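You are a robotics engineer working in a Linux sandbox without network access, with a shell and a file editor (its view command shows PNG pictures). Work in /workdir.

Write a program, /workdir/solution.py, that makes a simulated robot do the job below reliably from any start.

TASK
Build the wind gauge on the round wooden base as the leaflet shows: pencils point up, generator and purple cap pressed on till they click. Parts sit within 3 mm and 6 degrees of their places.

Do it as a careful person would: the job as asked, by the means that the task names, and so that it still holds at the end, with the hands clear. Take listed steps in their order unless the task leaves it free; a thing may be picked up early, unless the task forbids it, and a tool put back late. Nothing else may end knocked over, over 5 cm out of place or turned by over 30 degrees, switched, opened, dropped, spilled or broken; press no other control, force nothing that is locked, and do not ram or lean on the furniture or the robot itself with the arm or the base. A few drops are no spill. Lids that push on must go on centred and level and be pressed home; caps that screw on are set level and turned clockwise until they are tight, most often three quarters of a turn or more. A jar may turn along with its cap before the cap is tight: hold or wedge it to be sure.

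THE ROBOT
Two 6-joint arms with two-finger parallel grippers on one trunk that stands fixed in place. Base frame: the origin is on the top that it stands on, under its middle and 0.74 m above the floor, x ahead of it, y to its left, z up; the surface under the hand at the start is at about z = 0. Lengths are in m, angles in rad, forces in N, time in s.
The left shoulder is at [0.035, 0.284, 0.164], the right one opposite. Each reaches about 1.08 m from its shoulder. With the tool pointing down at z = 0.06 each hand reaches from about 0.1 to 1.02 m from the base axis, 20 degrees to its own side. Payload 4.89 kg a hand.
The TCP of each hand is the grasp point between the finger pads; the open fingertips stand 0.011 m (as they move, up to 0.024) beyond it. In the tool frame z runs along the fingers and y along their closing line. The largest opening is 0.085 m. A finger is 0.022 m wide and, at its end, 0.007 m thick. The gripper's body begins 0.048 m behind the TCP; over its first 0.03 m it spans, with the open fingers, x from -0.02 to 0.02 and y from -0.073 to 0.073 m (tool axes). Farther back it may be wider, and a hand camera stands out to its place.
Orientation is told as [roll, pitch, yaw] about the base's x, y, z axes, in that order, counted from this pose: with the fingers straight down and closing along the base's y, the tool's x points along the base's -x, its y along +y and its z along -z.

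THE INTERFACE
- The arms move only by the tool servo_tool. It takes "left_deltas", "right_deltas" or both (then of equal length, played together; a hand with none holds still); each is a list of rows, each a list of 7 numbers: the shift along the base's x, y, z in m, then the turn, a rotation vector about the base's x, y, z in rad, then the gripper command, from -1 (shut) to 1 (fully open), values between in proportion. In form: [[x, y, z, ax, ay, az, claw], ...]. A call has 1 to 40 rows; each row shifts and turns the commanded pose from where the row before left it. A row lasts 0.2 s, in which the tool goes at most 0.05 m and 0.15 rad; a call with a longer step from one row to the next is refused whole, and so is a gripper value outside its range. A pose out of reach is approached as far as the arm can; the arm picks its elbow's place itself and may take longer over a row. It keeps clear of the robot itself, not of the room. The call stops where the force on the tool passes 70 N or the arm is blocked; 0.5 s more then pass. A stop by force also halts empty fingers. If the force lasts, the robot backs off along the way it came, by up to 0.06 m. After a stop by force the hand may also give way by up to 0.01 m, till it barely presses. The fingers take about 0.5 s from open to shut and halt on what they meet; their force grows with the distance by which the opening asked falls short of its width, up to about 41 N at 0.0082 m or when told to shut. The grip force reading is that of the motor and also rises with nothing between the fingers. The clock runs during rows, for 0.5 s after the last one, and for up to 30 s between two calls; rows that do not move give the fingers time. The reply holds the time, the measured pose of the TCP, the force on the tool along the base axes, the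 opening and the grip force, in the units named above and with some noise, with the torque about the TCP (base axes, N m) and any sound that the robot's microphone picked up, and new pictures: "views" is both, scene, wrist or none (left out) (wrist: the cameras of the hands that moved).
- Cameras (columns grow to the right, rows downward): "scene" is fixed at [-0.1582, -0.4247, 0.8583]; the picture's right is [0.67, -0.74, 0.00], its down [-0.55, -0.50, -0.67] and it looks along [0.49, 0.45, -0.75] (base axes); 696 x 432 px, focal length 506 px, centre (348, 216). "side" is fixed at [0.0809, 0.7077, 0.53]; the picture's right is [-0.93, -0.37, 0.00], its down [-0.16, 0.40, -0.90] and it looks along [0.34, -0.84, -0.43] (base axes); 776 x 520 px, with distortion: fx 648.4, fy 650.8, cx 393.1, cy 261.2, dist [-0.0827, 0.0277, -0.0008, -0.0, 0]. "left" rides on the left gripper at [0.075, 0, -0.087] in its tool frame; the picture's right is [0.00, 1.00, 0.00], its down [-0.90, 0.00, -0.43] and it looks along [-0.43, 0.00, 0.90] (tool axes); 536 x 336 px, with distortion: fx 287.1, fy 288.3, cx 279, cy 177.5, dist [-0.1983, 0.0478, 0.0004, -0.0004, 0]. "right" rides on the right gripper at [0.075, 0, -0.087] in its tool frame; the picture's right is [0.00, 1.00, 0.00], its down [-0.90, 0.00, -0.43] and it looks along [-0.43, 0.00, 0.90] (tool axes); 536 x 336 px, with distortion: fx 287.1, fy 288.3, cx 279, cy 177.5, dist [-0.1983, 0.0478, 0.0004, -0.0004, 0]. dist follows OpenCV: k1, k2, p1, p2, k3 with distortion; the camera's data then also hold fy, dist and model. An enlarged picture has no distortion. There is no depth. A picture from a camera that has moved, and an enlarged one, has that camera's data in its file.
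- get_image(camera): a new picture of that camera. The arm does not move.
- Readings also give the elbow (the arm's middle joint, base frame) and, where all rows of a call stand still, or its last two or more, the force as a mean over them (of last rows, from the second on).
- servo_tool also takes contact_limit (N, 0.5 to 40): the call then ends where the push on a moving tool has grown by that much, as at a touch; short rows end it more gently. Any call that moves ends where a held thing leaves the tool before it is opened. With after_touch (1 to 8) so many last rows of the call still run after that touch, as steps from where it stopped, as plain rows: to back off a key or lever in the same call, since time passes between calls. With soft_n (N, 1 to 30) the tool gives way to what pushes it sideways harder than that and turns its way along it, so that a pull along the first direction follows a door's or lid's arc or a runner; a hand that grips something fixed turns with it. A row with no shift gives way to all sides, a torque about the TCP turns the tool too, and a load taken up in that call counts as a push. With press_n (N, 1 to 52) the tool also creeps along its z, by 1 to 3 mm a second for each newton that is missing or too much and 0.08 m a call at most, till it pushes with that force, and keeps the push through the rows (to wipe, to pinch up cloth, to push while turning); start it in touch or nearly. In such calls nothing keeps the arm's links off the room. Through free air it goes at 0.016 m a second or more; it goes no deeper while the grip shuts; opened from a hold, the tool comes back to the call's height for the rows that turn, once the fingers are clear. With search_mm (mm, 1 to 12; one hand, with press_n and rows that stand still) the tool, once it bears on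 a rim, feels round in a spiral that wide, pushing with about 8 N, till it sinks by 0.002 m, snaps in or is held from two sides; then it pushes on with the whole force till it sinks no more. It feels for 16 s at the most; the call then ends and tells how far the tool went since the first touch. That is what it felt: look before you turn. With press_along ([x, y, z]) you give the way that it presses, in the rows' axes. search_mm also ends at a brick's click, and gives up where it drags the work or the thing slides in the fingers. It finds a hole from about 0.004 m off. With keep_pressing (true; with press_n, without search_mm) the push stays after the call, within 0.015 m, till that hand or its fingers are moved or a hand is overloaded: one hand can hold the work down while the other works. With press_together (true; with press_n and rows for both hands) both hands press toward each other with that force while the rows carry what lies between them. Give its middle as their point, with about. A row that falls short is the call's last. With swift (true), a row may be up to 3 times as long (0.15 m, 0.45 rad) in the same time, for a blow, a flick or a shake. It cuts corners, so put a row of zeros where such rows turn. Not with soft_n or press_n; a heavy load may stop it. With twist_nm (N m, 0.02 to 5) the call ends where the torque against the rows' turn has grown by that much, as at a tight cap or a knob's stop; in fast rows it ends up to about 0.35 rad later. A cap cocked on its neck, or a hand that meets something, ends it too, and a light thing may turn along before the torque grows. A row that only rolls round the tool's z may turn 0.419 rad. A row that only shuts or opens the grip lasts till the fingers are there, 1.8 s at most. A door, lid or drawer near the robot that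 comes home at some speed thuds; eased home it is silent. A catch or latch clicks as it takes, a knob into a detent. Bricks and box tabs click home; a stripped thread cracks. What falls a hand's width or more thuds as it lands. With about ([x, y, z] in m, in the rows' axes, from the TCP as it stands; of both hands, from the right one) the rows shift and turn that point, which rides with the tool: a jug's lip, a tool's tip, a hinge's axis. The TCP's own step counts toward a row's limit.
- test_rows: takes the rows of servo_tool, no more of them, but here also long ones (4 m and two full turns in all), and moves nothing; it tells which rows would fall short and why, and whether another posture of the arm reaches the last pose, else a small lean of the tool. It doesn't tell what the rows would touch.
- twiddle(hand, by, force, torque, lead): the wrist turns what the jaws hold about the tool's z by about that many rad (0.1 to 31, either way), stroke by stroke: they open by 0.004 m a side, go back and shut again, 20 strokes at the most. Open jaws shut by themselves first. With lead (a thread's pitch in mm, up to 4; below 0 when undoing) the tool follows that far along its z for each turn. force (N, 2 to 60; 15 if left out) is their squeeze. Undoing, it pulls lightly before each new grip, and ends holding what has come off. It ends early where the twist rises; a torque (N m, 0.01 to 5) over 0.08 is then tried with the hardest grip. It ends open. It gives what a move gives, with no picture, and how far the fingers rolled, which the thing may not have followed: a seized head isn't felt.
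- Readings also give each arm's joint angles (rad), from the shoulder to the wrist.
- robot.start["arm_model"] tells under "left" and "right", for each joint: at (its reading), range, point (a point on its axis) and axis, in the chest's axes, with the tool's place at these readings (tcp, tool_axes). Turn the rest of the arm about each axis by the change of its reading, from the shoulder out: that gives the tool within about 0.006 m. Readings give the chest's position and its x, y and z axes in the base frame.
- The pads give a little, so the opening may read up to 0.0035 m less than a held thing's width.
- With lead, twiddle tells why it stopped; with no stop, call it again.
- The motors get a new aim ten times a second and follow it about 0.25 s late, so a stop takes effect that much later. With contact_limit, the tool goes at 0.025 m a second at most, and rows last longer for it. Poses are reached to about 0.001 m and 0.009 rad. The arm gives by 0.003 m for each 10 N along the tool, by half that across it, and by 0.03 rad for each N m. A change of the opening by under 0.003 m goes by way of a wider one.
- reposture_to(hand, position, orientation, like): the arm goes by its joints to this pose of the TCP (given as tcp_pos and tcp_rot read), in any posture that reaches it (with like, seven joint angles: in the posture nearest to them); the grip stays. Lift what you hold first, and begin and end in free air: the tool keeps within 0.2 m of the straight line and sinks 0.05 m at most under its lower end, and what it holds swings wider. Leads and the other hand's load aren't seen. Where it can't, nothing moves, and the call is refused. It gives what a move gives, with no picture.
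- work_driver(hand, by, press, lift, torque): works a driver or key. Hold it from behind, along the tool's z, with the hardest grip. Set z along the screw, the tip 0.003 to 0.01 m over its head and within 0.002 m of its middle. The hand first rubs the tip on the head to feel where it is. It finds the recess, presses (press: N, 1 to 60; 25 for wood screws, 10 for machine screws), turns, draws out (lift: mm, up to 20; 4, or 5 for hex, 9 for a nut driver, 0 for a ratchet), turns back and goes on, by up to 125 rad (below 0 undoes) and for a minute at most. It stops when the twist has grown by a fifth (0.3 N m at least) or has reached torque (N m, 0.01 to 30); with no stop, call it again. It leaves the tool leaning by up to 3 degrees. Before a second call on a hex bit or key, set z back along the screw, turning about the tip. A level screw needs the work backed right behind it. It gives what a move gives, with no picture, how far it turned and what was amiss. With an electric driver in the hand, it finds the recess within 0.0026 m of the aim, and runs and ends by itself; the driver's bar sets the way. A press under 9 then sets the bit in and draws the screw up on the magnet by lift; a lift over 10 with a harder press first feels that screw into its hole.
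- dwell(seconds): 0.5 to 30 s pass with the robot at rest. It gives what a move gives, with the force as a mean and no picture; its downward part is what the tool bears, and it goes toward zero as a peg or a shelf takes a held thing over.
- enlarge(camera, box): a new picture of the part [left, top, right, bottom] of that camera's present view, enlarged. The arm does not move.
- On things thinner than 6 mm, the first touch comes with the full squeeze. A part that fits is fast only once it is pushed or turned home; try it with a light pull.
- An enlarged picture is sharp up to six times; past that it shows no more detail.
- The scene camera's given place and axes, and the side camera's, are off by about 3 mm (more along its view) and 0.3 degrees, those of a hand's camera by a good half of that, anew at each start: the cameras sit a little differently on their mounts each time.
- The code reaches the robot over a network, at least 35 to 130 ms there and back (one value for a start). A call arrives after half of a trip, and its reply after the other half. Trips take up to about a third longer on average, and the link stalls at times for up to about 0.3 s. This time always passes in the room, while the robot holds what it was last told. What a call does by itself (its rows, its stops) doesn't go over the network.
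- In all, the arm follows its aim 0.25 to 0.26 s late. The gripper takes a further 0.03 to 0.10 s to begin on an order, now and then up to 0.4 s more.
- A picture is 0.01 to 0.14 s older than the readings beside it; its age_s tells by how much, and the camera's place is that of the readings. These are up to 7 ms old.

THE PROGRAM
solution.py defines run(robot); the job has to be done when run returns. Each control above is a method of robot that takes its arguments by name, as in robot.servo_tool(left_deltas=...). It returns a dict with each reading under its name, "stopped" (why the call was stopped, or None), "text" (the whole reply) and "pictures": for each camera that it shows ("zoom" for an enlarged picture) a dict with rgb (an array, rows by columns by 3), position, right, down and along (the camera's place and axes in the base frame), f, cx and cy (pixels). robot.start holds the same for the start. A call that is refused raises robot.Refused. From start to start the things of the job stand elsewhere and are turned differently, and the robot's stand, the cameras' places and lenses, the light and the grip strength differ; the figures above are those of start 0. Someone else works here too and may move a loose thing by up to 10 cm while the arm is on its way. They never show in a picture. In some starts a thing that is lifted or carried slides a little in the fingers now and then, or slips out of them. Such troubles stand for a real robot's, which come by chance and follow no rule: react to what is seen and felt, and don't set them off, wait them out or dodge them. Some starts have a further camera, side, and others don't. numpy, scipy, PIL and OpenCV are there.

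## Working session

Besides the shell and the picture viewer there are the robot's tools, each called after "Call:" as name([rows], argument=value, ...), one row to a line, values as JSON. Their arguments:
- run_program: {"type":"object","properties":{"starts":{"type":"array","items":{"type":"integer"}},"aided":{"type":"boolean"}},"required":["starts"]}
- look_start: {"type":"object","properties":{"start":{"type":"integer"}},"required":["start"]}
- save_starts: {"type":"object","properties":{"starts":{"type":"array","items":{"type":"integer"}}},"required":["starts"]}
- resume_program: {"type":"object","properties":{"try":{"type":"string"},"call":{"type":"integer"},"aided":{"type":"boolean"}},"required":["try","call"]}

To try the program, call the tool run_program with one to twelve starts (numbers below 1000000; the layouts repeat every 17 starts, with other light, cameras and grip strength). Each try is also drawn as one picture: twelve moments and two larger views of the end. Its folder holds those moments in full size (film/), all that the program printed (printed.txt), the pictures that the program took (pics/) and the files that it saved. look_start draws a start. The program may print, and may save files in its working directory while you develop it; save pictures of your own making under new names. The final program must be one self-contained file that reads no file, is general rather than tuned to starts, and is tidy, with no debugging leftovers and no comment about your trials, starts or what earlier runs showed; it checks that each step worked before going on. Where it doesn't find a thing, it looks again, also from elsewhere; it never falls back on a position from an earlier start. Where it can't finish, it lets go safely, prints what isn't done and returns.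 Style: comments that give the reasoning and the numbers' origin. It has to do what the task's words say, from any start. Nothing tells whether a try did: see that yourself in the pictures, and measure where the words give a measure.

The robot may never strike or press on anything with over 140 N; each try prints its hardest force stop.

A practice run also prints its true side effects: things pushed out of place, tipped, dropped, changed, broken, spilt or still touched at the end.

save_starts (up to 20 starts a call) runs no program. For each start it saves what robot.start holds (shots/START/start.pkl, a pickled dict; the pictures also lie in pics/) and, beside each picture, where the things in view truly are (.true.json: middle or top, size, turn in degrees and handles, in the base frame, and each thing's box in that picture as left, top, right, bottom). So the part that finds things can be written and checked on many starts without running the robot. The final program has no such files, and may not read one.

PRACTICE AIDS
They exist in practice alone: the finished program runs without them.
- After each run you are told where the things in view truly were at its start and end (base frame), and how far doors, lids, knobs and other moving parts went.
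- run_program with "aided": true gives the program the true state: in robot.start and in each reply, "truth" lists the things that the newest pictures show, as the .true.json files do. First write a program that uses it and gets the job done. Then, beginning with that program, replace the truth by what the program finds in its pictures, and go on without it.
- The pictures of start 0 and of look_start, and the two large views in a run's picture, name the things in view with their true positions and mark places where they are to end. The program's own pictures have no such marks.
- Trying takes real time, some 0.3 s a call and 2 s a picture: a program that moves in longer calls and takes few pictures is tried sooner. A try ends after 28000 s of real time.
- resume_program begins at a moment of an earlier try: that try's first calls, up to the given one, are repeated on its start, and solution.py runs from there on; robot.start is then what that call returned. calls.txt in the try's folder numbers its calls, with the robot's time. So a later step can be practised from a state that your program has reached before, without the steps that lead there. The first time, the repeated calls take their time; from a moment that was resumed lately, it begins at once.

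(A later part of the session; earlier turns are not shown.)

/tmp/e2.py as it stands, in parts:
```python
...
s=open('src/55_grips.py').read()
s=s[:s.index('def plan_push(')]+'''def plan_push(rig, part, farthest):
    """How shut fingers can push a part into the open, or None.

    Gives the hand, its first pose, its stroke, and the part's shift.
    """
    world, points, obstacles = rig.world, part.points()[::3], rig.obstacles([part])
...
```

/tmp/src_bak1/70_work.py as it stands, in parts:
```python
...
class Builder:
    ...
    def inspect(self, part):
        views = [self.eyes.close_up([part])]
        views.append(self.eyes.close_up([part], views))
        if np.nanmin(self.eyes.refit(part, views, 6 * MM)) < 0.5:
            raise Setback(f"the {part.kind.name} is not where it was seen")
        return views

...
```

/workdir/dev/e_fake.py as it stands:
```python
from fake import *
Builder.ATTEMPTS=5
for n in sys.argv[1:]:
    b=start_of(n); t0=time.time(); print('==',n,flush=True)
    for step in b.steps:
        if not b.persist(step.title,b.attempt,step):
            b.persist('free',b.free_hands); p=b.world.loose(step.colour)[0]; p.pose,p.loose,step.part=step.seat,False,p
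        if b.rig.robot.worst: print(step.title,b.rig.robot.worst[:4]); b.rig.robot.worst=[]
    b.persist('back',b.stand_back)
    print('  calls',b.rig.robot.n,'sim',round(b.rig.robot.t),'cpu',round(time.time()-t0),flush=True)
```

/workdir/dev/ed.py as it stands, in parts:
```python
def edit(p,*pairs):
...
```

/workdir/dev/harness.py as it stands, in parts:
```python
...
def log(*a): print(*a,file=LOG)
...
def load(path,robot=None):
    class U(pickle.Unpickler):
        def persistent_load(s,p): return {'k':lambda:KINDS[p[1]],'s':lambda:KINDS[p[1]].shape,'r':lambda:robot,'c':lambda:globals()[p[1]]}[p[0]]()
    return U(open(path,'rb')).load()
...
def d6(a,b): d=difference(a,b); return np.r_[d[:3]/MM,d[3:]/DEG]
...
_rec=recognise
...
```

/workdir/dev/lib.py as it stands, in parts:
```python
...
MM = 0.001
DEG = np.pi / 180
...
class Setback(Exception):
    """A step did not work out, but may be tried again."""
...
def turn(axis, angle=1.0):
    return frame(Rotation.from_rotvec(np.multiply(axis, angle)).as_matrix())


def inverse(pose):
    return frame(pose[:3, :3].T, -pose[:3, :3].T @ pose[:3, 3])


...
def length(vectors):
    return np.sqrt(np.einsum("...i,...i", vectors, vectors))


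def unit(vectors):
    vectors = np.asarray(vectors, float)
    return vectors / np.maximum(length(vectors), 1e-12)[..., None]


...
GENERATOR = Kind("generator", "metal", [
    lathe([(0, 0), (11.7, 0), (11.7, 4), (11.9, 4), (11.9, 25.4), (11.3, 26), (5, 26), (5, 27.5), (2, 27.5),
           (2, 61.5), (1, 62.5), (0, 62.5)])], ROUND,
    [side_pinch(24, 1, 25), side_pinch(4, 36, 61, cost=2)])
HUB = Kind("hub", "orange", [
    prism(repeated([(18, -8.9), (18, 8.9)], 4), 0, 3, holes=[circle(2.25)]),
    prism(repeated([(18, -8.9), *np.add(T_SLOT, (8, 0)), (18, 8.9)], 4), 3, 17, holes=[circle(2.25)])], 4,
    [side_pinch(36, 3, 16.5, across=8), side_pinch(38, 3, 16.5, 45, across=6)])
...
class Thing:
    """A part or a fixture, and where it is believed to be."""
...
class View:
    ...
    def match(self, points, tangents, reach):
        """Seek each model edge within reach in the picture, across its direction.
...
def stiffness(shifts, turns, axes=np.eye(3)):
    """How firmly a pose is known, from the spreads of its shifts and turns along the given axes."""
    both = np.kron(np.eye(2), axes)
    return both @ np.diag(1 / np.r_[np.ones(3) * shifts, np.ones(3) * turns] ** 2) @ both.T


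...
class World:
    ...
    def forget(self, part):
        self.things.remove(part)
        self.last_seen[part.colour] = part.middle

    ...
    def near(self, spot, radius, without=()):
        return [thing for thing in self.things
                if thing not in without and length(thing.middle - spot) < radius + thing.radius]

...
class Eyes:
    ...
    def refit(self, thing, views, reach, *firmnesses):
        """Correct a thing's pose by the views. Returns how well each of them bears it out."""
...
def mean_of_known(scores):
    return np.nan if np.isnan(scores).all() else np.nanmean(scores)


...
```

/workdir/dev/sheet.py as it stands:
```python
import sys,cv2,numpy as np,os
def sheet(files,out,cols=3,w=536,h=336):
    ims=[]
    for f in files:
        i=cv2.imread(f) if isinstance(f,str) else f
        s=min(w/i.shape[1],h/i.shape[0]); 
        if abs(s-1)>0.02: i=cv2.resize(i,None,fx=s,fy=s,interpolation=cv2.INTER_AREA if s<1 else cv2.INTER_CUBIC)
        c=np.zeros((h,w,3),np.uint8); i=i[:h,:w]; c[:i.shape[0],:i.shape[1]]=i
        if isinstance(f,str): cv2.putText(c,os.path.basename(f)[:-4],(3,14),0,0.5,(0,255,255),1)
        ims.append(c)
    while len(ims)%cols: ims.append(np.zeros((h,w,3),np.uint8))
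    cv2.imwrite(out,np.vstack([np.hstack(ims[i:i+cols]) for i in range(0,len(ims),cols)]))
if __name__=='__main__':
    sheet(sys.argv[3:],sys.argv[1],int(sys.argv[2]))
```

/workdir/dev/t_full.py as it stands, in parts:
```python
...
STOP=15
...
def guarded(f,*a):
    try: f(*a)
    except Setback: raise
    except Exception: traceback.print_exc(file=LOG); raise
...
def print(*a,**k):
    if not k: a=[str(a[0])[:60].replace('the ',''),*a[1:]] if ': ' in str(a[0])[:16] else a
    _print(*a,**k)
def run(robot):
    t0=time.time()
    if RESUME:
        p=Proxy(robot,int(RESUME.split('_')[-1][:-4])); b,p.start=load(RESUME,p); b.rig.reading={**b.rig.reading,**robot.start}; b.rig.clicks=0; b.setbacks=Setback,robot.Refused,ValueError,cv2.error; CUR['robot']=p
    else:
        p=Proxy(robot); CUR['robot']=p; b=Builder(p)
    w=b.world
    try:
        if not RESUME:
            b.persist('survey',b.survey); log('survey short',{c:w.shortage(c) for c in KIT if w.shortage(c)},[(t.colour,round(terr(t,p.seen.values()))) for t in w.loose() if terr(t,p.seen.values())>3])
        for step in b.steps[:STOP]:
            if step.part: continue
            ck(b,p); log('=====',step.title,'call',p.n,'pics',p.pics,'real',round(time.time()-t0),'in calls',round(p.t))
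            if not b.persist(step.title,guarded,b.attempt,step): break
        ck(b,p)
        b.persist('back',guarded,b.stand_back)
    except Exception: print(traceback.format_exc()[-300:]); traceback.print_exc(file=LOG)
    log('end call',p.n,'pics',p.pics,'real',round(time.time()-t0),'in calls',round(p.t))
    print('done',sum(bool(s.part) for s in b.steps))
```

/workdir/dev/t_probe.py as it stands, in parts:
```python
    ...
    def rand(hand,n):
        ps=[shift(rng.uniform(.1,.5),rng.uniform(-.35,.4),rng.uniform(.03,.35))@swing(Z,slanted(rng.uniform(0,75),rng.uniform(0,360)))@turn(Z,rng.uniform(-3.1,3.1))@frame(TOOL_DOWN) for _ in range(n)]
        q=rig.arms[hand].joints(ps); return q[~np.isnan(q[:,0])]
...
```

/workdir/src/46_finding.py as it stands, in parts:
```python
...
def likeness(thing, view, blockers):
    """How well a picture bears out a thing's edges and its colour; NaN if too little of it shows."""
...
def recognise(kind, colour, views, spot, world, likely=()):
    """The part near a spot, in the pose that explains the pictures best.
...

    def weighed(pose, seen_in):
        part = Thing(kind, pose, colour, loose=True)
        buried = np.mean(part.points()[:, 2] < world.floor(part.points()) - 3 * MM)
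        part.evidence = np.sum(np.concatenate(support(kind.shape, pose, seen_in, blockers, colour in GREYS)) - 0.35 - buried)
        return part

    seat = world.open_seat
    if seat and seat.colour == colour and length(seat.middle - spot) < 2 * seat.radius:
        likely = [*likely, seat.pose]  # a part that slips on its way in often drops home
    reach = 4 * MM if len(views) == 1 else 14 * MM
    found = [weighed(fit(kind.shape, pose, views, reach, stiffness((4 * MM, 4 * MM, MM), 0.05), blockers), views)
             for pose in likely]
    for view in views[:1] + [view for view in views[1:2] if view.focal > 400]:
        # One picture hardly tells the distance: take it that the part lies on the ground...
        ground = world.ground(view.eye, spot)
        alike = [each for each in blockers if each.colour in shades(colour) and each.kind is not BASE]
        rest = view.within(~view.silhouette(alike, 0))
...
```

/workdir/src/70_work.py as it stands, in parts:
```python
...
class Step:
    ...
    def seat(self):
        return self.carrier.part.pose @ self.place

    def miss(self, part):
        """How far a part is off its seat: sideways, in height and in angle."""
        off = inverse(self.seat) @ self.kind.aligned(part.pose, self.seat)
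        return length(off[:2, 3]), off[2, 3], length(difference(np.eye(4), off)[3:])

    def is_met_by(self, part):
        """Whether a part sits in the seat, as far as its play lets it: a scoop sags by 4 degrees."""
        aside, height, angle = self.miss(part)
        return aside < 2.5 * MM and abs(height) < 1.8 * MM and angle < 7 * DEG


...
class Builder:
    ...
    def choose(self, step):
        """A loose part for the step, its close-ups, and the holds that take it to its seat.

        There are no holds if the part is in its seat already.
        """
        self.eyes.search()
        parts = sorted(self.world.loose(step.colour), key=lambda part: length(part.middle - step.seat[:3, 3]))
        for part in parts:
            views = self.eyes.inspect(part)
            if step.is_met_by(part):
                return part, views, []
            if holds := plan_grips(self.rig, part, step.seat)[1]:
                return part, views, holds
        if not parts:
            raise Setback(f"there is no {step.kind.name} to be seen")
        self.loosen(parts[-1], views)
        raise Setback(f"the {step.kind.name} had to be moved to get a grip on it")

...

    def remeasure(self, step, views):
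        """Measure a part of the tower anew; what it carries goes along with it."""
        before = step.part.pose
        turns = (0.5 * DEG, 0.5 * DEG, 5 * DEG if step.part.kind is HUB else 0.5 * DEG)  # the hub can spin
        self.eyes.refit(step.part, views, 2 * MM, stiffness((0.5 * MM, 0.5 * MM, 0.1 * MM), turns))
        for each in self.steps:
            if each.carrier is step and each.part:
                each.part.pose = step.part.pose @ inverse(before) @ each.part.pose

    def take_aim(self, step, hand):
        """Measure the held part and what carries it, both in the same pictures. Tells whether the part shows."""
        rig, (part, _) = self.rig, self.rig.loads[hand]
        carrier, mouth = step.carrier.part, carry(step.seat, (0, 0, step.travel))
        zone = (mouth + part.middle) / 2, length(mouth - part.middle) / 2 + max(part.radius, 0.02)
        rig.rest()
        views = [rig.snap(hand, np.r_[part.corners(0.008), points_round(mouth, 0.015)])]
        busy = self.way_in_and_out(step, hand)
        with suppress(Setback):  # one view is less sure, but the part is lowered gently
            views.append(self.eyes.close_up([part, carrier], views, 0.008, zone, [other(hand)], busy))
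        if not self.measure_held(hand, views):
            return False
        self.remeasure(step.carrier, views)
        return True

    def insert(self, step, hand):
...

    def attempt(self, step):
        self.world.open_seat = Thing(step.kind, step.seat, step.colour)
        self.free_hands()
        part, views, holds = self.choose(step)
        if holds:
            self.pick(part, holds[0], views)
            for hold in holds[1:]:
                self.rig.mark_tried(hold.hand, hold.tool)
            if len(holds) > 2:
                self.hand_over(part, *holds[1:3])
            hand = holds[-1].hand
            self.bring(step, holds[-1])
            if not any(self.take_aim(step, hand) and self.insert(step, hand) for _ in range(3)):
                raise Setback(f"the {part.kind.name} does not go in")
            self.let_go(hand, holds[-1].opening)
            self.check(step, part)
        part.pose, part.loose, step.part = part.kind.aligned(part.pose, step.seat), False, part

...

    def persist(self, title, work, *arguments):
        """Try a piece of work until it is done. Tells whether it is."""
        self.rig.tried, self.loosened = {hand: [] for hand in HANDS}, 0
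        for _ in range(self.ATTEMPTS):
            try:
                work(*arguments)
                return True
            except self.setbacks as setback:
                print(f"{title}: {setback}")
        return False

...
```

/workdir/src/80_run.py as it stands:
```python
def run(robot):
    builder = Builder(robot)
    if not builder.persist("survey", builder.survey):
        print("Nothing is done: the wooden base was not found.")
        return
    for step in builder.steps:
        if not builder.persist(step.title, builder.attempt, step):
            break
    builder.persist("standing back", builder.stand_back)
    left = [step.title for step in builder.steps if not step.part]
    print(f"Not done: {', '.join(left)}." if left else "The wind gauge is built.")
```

```bash
cd /workdir && cat > /tmp/e1.py <<'E'
from ed import edit
edit('src/46_finding.py',('''    if seat and seat.colour == colour and length(seat.middle - spot) < 2 * seat.radius:
''','''    if seat and seat.colour == colour and length(np.cross(unit(views[0].eye - spot), seat.middle - spot)) < seat.radius:
'''))
edit('src/70_work.py',
('''        """Whether a part sits in the seat, as far as its play lets it: a scoop sags by 4 degrees."""
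        aside, height, angle = self.miss(part)
        return aside < 2.5 * MM and abs(height) < 1.8 * MM and angle < 7 * DEG
''','''        """Whether a part sits in the seat.

        The height tells that best, for the part can get so low nowhere else. A scoop sags by 4 degrees.
        """
        aside, height, angle = self.miss(part)
        return aside < 4 * MM and abs(height) < 1.8 * MM and angle < 8 * DEG
'''),
('''            views = self.eyes.inspect(part)
            if step.is_met_by(part):
''','''            views = self.eyes.inspect(part)
            if length(part.middle - self.world.open_seat.middle) < part.radius:
                self.remeasure(step.carrier, views)
            if step.is_met_by(part):
'''),
(('    def remeasure(self, step, views):','    def take_aim(self, step, hand):'),
'''    def remeasure(self, step, views):
        """Measure a part of the tower anew; what it carries goes along with it."""
        part, before = step.part, step.part.pose
        turns = (0.5 * DEG, 0.5 * DEG, 5 * DEG if part.kind is HUB else 0.5 * DEG)  # the hub can spin
        scores = self.eyes.refit(part, views, 2 * MM, stiffness((0.5 * MM, 0.5 * MM, 0.1 * MM), turns))
        # Much of the generator is hidden, so that only the other parts can tell of a knock.
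        if mean_of_known(scores) < 0.55 and part.kind is not GENERATOR:
            part.pose = before
            self.eyes.refit(part, views, 15 * MM, stiffness((5 * MM, 5 * MM, MM), (2 * DEG, 2 * DEG, 15 * DEG)))
            around = self.world.near(part.middle, 0.1, [part])
            if step in self.steps and mean_of_known([likeness(part, view, around) for view in views]) < 0.3:
                for each in self.borne_by(step):
                    self.world.forget(each.part)
                    each.part = None
                raise Setback(f"the {part.kind.name} is no longer in its place")
        for each in self.borne_by(step)[1:]:
            each.part.pose = part.pose @ inverse(before) @ each.part.pose

    def borne_by(self, step):
        """A step, and all the steps done whose parts rest on its part."""
        return [step] + [borne for each in self.steps if each.carrier is step and each.part
                         for borne in self.borne_by(each)]

'''),
('''    def attempt(self, step):
        self.world.open_seat''','''    def attempt(self):
        """Put the next part in its place."""
        step = self.steps_left()[0]
        self.world.open_seat'''),
('''    def persist(self, title, work, *arguments):''','''    def steps_left(self):
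        return [step for step in self.steps if not step.part]

    def persist(self, title, work):'''),
('work(*arguments)','work()'))
edit('src/80_run.py',(('    for step in builder.steps:','    builder.persist("standing back"'),
'''    for _ in range(2 * len(builder.steps)):  # a step has to be done again if its part comes out
        if not builder.steps_left() or not builder.persist(builder.steps_left()[0].title, builder.attempt):
            break
'''),('left = [step.title for step in builder.steps if not step.part]','left = [step.title for step in builder.steps_left()]'))
edit('dev/t_full.py',('''        for step in b.steps[:STOP]:
            if step.part: continue
''','''        for _ in range(30):
            if not b.steps_left() or b.steps.index(b.steps_left()[0])>=STOP: break
            step=b.steps_left()[0]
'''),('guarded,b.attempt,step)','lambda:guarded(b.attempt))'),("b.persist('back',guarded,b.stand_back)","b.persist('back',lambda:guarded(b.stand_back))"),
("b.rig.clicks=0;","b.rig.clicks=0; b.world.open_seat=None;"))
E
dev/py /tmp/e1.py; dev/build.sh; cat src/80_run.py; grep -n "attempt\|persist" dev/fake.py dev/e_fake.py; cat > dev/e_seat.py <<'E'
from ld import *
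b,_=load('/workdir/runs/030_start51/ck_577.pkl')
step=[s for s in b.steps if s.title=='scoop 2'][0]
R='/workdir/runs/030_start51/'
for t in ('rec616_151','rec624_158'):
    kind,colour,views,spot,world,likely=load(R+f'{t}_white.pkl')
    world.open_seat=Thing(step.kind,step.seat,step.colour)
    th=recognise(kind,colour,views,spot,world,likely)
    print(t,th.middle*1000,round(th.evidence),np.array([likeness(th,v,world.near(spot,.1)) for v in views]),step.is_met_by(th),np.array(step.miss(th))*(1000,1000,57.3))
hub=step.carrier; p0=hub.part.pose
b.remeasure(hub,views); print('remeasured',d6(p0,hub.part.pose),np.array(step.miss(th))*(1000,1000,57.3))
for tag in ('fit603_150','fit797_197','fit829_203'):
  views=load(R+tag+'_hub.pkl')[3]
  for ang in (0,8,14,20,30,-40):
    b,_=load(R+'ck_577.pkl'); hub=[s for s in b.steps if s.title=='hub'][0]
    for e in b.borne_by(hub): e.part.pose=p0@turn(Z,ang*DEG)@inverse(p0)@e.part.pose
    t0=time.time()
    try: b.remeasure(hub,views); print(tag,ang,d6(p0,hub.part.pose),round(time.time()-t0,1))
    except Setback as e: print(tag,ang,e,[s.title for s in b.steps_left()])
E
dev/py dev/e_seat.py
```

```text
def run(robot):
    builder = Builder(robot)
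    if not builder.persist("survey", builder.survey):
        print("Nothing is done: the wooden base was not found.")
        return
    for _ in range(2 * len(builder.steps)):  # a step has to be done again if its part comes out
        if not builder.steps_left() or not builder.persist(builder.steps_left()[0].title, builder.attempt):
            break
    builder.persist("standing back", builder.stand_back)
    left = [step.title for step in builder.steps_left()]
    print(f"Not done: {', '.join(left)}." if left else "The wind gauge is built.")
dev/e_fake.py:6:        if not b.persist(step.title,b.attempt,step):
dev/e_fake.py:7:            b.persist('free',b.free_hands); p=b.world.loose(step.colour)[0]; p.pose,p.loose,step.part=step.seat,False,p
dev/e_fake.py:9:    b.persist('back',b.stand_back)
rec616_151 [381.52 -49.3  130.76] 96 [0.79] True [ 3.39 -0.98  4.72]
rec624_158 [376.73 -49.6  127.01] 266 [0.84 0.9 ] True [2.3  0.62 5.52]
remeasured [-2.48 -0.69  0.42  0.22  1.3  -1.79] [0.27 0.37 3.98]
fit603_150 0 [-0.25 -0.19  0.4   0.45  0.05  0.17] 0.3
fit603_150 8 [-0.23 -0.18  0.35  0.48 -0.13  0.17] 0.3
fit603_150 14 [-0.23 -0.2   0.43  0.39  0.05  0.2 ] 0.9
fit603_150 20 [-0.24 -0.2   0.4   0.4   0.08  0.39] 0.8
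fit603_150 30 [-0.23 -0.16  0.43  0.47  0.08  0.19] 0.9
fit603_150 -40 [ -2.22   1.79  -0.61   3.66   5.2  -79.77] 0.9
fit797_197 0 the hub is no longer in its place ['hub', 'scoop 1', 'scoop 2', 'scoop 3', 'scoop 4', 'disc', 'cap']
fit797_197 8 the hub is no longer in its place ['hub', 'scoop 1', 'scoop 2', 'scoop 3', 'scoop 4', 'disc', 'cap']
fit797_197 14 the hub is no longer in its place ['hub', 'scoop 1', 'scoop 2', 'scoop 3', 'scoop 4', 'disc', 'cap']
fit797_197 20 the hub is no longer in its place ['hub', 'scoop 1', 'scoop 2', 'scoop 3', 'scoop 4', 'disc', 'cap']
fit797_197 30 the hub is no longer in its place ['hub', 'scoop 1', 'scoop 2', 'scoop 3', 'scoop 4', 'disc', 'cap']
fit797_197 -40 the hub is no longer in its place ['hub', 'scoop 1', 'scoop 2', 'scoop 3', 'scoop 4', 'disc', 'cap']
fit829_203 0 the hub is no longer in its place ['hub', 'scoop 1', 'scoop 2', 'scoop 3', 'scoop 4', 'disc', 'cap']
fit829_203 8 the hub is no longer in its place ['hub', 'scoop 1', 'scoop 2', 'scoop 3', 'scoop 4', 'disc', 'cap']
fit829_203 14 the hub is no longer in its place ['hub', 'scoop 1', 'scoop 2', 'scoop 3', 'scoop 4', 'disc', 'cap']
fit829_203 20 the hub is no longer in its place ['hub', 'scoop 1', 'scoop 2', 'scoop 3', 'scoop 4', 'disc', 'cap']
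fit829_203 30 the hub is no longer in its place ['hub', 'scoop 1', 'scoop 2', 'scoop 3', 'scoop 4', 'disc', 'cap']
fit829_203 -40 the hub is no longer in its place ['hub', 'scoop 1', 'scoop 2', 'scoop 3', 'scoop 4', 'disc', 'cap']
```

```bash
cd /workdir
sed -i "s/b.persist(step.title,b.attempt,step)/b.persist(step.title,b.attempt)/" dev/e_fake.py
cat > dev/e_yel.py <<'E'
from ld import *
import ld,re
part=int(sys.argv[1])
_s=ld.support
for f in sorted(glob.glob('/workdir/runs/0[23][08]_start*/log.txt'))[part::2]:
    if '/020_' in f: continue
    for l in open(f):
        m=re.match(r'\s+(rec\d+_\d+_yellow) .* tilt(\d+) ev(-?\d+) like\[(.*?)\] err([\d.]+)',l)
        if not m or int(m[3])<0: continue
        lk=float(m[4].split()[0]); true=float(m[5])<6
        if true and int(m[2])<20 and np.random.rand()>0.15: continue
        if not true and not lk>0.5: continue
        kind,colour,views,spot,world,likely=load(f[:-7]+m[1]+'.pkl'); world.open_seat=None
        ld.support=lambda sh,p,v,b=(),w=False:_s(sh,p,v,b,True)
        th=ld._rec(kind,colour,views,spot,world,likely); bl=world.near(spot,0.1)
        print(f[-19:-8],m[1],'TRUE' if true else 'false','tilt',m[2],'old',m[3],lk,'new',round(th.evidence),round(float(likeness(th,views[0],bl)),2),np.round(th.middle*1000-world.foot*1000),flush=True)
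E
(dev/py dev/e_yel.py 0 > /tmp/b0.txt 2>&1 & dev/py dev/e_yel.py 1 > /tmp/b1.txt 2>&1; wait); cat /tmp/b0.txt /tmp/b1.txt | grep TRUE | sort -k10 -n | head -12; echo;  cat /tmp/b0.txt /tmp/b1.txt | grep false | head -40; cat /tmp/b0.txt /tmp/b1.txt | grep -c TRUE; tail -3 /tmp/b0.txt
```

```text
0
    th=ld._rec(kind,colour,views,spot,world,likely); bl=world.near(spot,0.1)
       ^^^^^^^
AttributeError: module 'ld' has no attribute '_rec'
```

```bash
cd /workdir && sed -i 's/ld._rec(/recognise(/' dev/e_yel.py; (dev/py dev/e_yel.py 0 > /tmp/b0.txt 2>&1 & dev/py dev/e_yel.py 1 > /tmp/b1.txt 2>&1; wait); cat /tmp/b0.txt /tmp/b1.txt | grep TRUE | sort -k11 -n | head -12; echo;  cat /tmp/b0.txt /tmp/b1.txt | grep false | head -40; cat /tmp/b0.txt /tmp/b1.txt | grep -c TRUE; tail -3 /tmp/b0.txt
```

```text
028_start47 rec1994_791_yellow TRUE tilt 89 old 28 nan new 28 nan [ 37. -27.  14.]
028_start47 rec722_207_yellow TRUE tilt 90 old 143 0.61 new 100 0.36 [ -90. -286.   17.]
028_start47 rec770_220_yellow TRUE tilt 90 old 113 0.49 new 113 0.49 [ -94. -270.   16.]
028_start47 rec782_222_yellow TRUE tilt 95 old 35 0.55 new 35 0.55 [ -96. -266.   16.]
028_start47 rec752_215_yellow TRUE tilt 90 old 145 0.57 new 145 0.57 [ -94. -270.   16.]
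028_start43 rec123_69_yellow TRUE tilt 89 old 132 0.72 new 116 0.59 [100.  32.  16.]
028_start47 rec826_227_yellow TRUE tilt 90 old 156 0.62 new 156 0.62 [ -89. -224.   16.]
028_start47 rec732_210_yellow TRUE tilt 45 old 27 0.64 new 27 0.64 [ -31. -326.   48.]
028_start47 rec570_181_yellow TRUE tilt 92 old 120 0.61 new 114 0.68 [ -92. -235.   20.]
028_start47 rec685_203_yellow TRUE tilt 90 old 142 0.68 new 142 0.68 [ -91. -286.   16.]
030_start58 rec251_90_yellow TRUE tilt 91 old 148 0.68 new 148 0.68 [-66.  89.  16.]
028_start47 rec756_216_yellow TRUE tilt 90 old 64 0.7 new 64 0.7 [ -94. -270.   16.]

028_start35 rec108_85_yellow false tilt 2 old 73 0.91 new 73 0.91 [ 46. 125.  54.]
028_start35 rec195_101_yellow false tilt 0 old 75 0.91 new 75 0.91 [-73. 115.  55.]
028_start35 rec543_170_yellow false tilt 77 old 89 0.82 new 89 0.82 [148. -85.  25.]
028_start35 rec544_171_yellow false tilt 67 old 76 0.76 new 74 0.76 [ 152. -167.   37.]
028_start35 rec545_172_yellow false tilt 89 old 93 0.85 new 93 0.85 [147.   3.  24.]
028_start35 rec550_174_yellow false tilt 92 old 94 0.53 new 58 0.55 [172. -86.  26.]
028_start35 rec619_185_yellow false tilt 49 old 48 0.59 new 48 0.59 [175.   2.  53.]
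028_start35 rec805_257_yellow false tilt 69 old 57 0.72 new 57 0.72 [153. 160.  28.]
028_start35 rec806_258_yellow false tilt 48 old 54 0.66 new 54 0.66 [162.  80.  52.]
028_start35 rec812_260_yellow false tilt 86 old 54 0.57 new 54 0.57 [193. 139.   6.]
028_start35 rec817_262_yellow false tilt 81 old 34 0.57 new 28 0.57 [179.  55.  18.]
028_start35 rec843_268_yellow false tilt 82 old 62 0.62 new 62 0.62 [175.  18.  31.]
028_start35 rec853_271_yellow false tilt 81 old 62 0.58 new 62 0.58 [174.  18.  32.]
028_start38 rec187_77_yellow false tilt 20 old 72 0.84 new 72 0.84 [-57. 120.  60.]
028_start40 rec095_54_yellow false tilt 3 old 79 0.94 new 79 0.94 [ 45. 124.  55.]
028_start40 rec135_62_yellow false tilt 29 old 67 0.82 new 67 0.82 [-19. 110.  62.]
028_start40 rec187_72_yellow false tilt 3 old 71 0.88 new 71 0.88 [-68. 110.  55.]
028_start44 rec102_85_yellow false tilt 2 old 75 0.91 new 75 0.91 [ 52. 119.  55.]
028_start44 rec186_101_yellow false tilt 6 old 81 0.95 new 81 0.95 [-76. 115.  55.]
028_start46 rec133_63_yellow false tilt 27 old 74 0.86 new 74 0.86 [ -7. 111.  62.]
028_start46 rec176_71_yellow false tilt 2 old 66 0.85 new 66 0.85 [-69. 108.  55.]
028_start49 rec180_69_yellow false tilt 1 old 67 0.85 new 67 0.85 [-71. 105.  54.]
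030_start51 rec764_191_yellow false tilt 94 old 67 0.72 new 67 0.72 [147. -98.  15.]
030_start51 rec765_192_yellow false tilt 77 old 53 0.65 new 53 0.65 [ 149. -170.   27.]
030_start51 rec1818_393_yellow false tilt 98 old 85 0.8 new 85 0.8 [ 149. -141.   40.]
030_start51 rec1819_394_yellow false tilt 84 old 72 0.8 new 72 0.8 [ 152. -209.   34.]
030_start61 rec104_64_yellow false tilt 5 old 72 0.89 new 72 0.89 [ 53. 119.  54.]
030_start61 rec192_80_yellow false tilt 2 old 82 0.95 new 82 0.95 [-75. 115.  55.]
030_start61 rec769_185_yellow false tilt 84 old 24 0.59 new 24 0.59 [ 144. -124.   14.]
028_start36 rec096_57_yellow false tilt 8 old 77 0.92 new 77 0.92 [ 52. 119.  55.]
028_start36 rec199_76_yellow false tilt 1 old 70 0.82 new 70 0.82 [-58. 111.  56.]
028_start36 rec214_79_yellow false tilt 2 old 68 0.84 new 68 0.84 [-59. 112.  56.]
028_start39 rec183_63_yellow false tilt 2 old 75 0.89 new 75 0.89 [-59. 112.  57.]
028_start43 rec111_52_yellow false tilt 76 old 79 0.9 new 79 0.9 [102.  28.  27.]
028_start43 rec118_65_yellow false tilt 81 old 89 0.92 new 89 0.92 [107.  35.  24.]
028_start43 rec133_71_yellow false tilt 60 old 54 0.68 new 54 0.73 [106.  42.  30.]
028_start43 rec226_88_yellow false tilt 1 old 74 0.91 new 74 0.91 [-73. 115.  55.]
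028_start45 rec187_69_yellow false tilt 1 old 78 0.93 new 78 0.93 [-73. 115.  56.]
028_start47 rec208_99_yellow false tilt 73 old 14 0.54 new 1 0.37 [ 19. -87.  35.]
028_start47 rec212_100_yellow false tilt 119 old 20 0.65 new 14 nan [ 83. -13.  58.]
67
030_start61 rec192_80_yellow false tilt 2 old 82 0.95 new 82 0.95 [-75. 115.  55.]
030_start61 rec769_185_yellow false tilt 84 old 24 0.59 new 24 0.59 [ 144. -124.   14.]
030_start64 rec101_64_yellow TRUE tilt 0 old 147 0.86 new 147 0.86 [ 45. 115.  55.]
```

```bash
cd /workdir && wc -l src/*.py solution.py && ls runs | tail -15
```

```text
   112 src/10_head.py
   192 src/20_shapes.py
   150 src/30_parts.py
   168 src/40_arms.py
   371 src/45_vision.py
   216 src/46_finding.py
   159 src/48_room.py
   362 src/50_rig.py
   280 src/55_grips.py
   257 src/60_eyes.py
   358 src/70_work.py
    11 src/80_run.py
  2636 solution.py
  5272 total
028_start49
028_start50
029_start45
030_start51
030_start52
030_start54
030_start55
030_start57
030_start58
030_start59
030_start60
030_start61
030_start62
030_start64
030_start65
```

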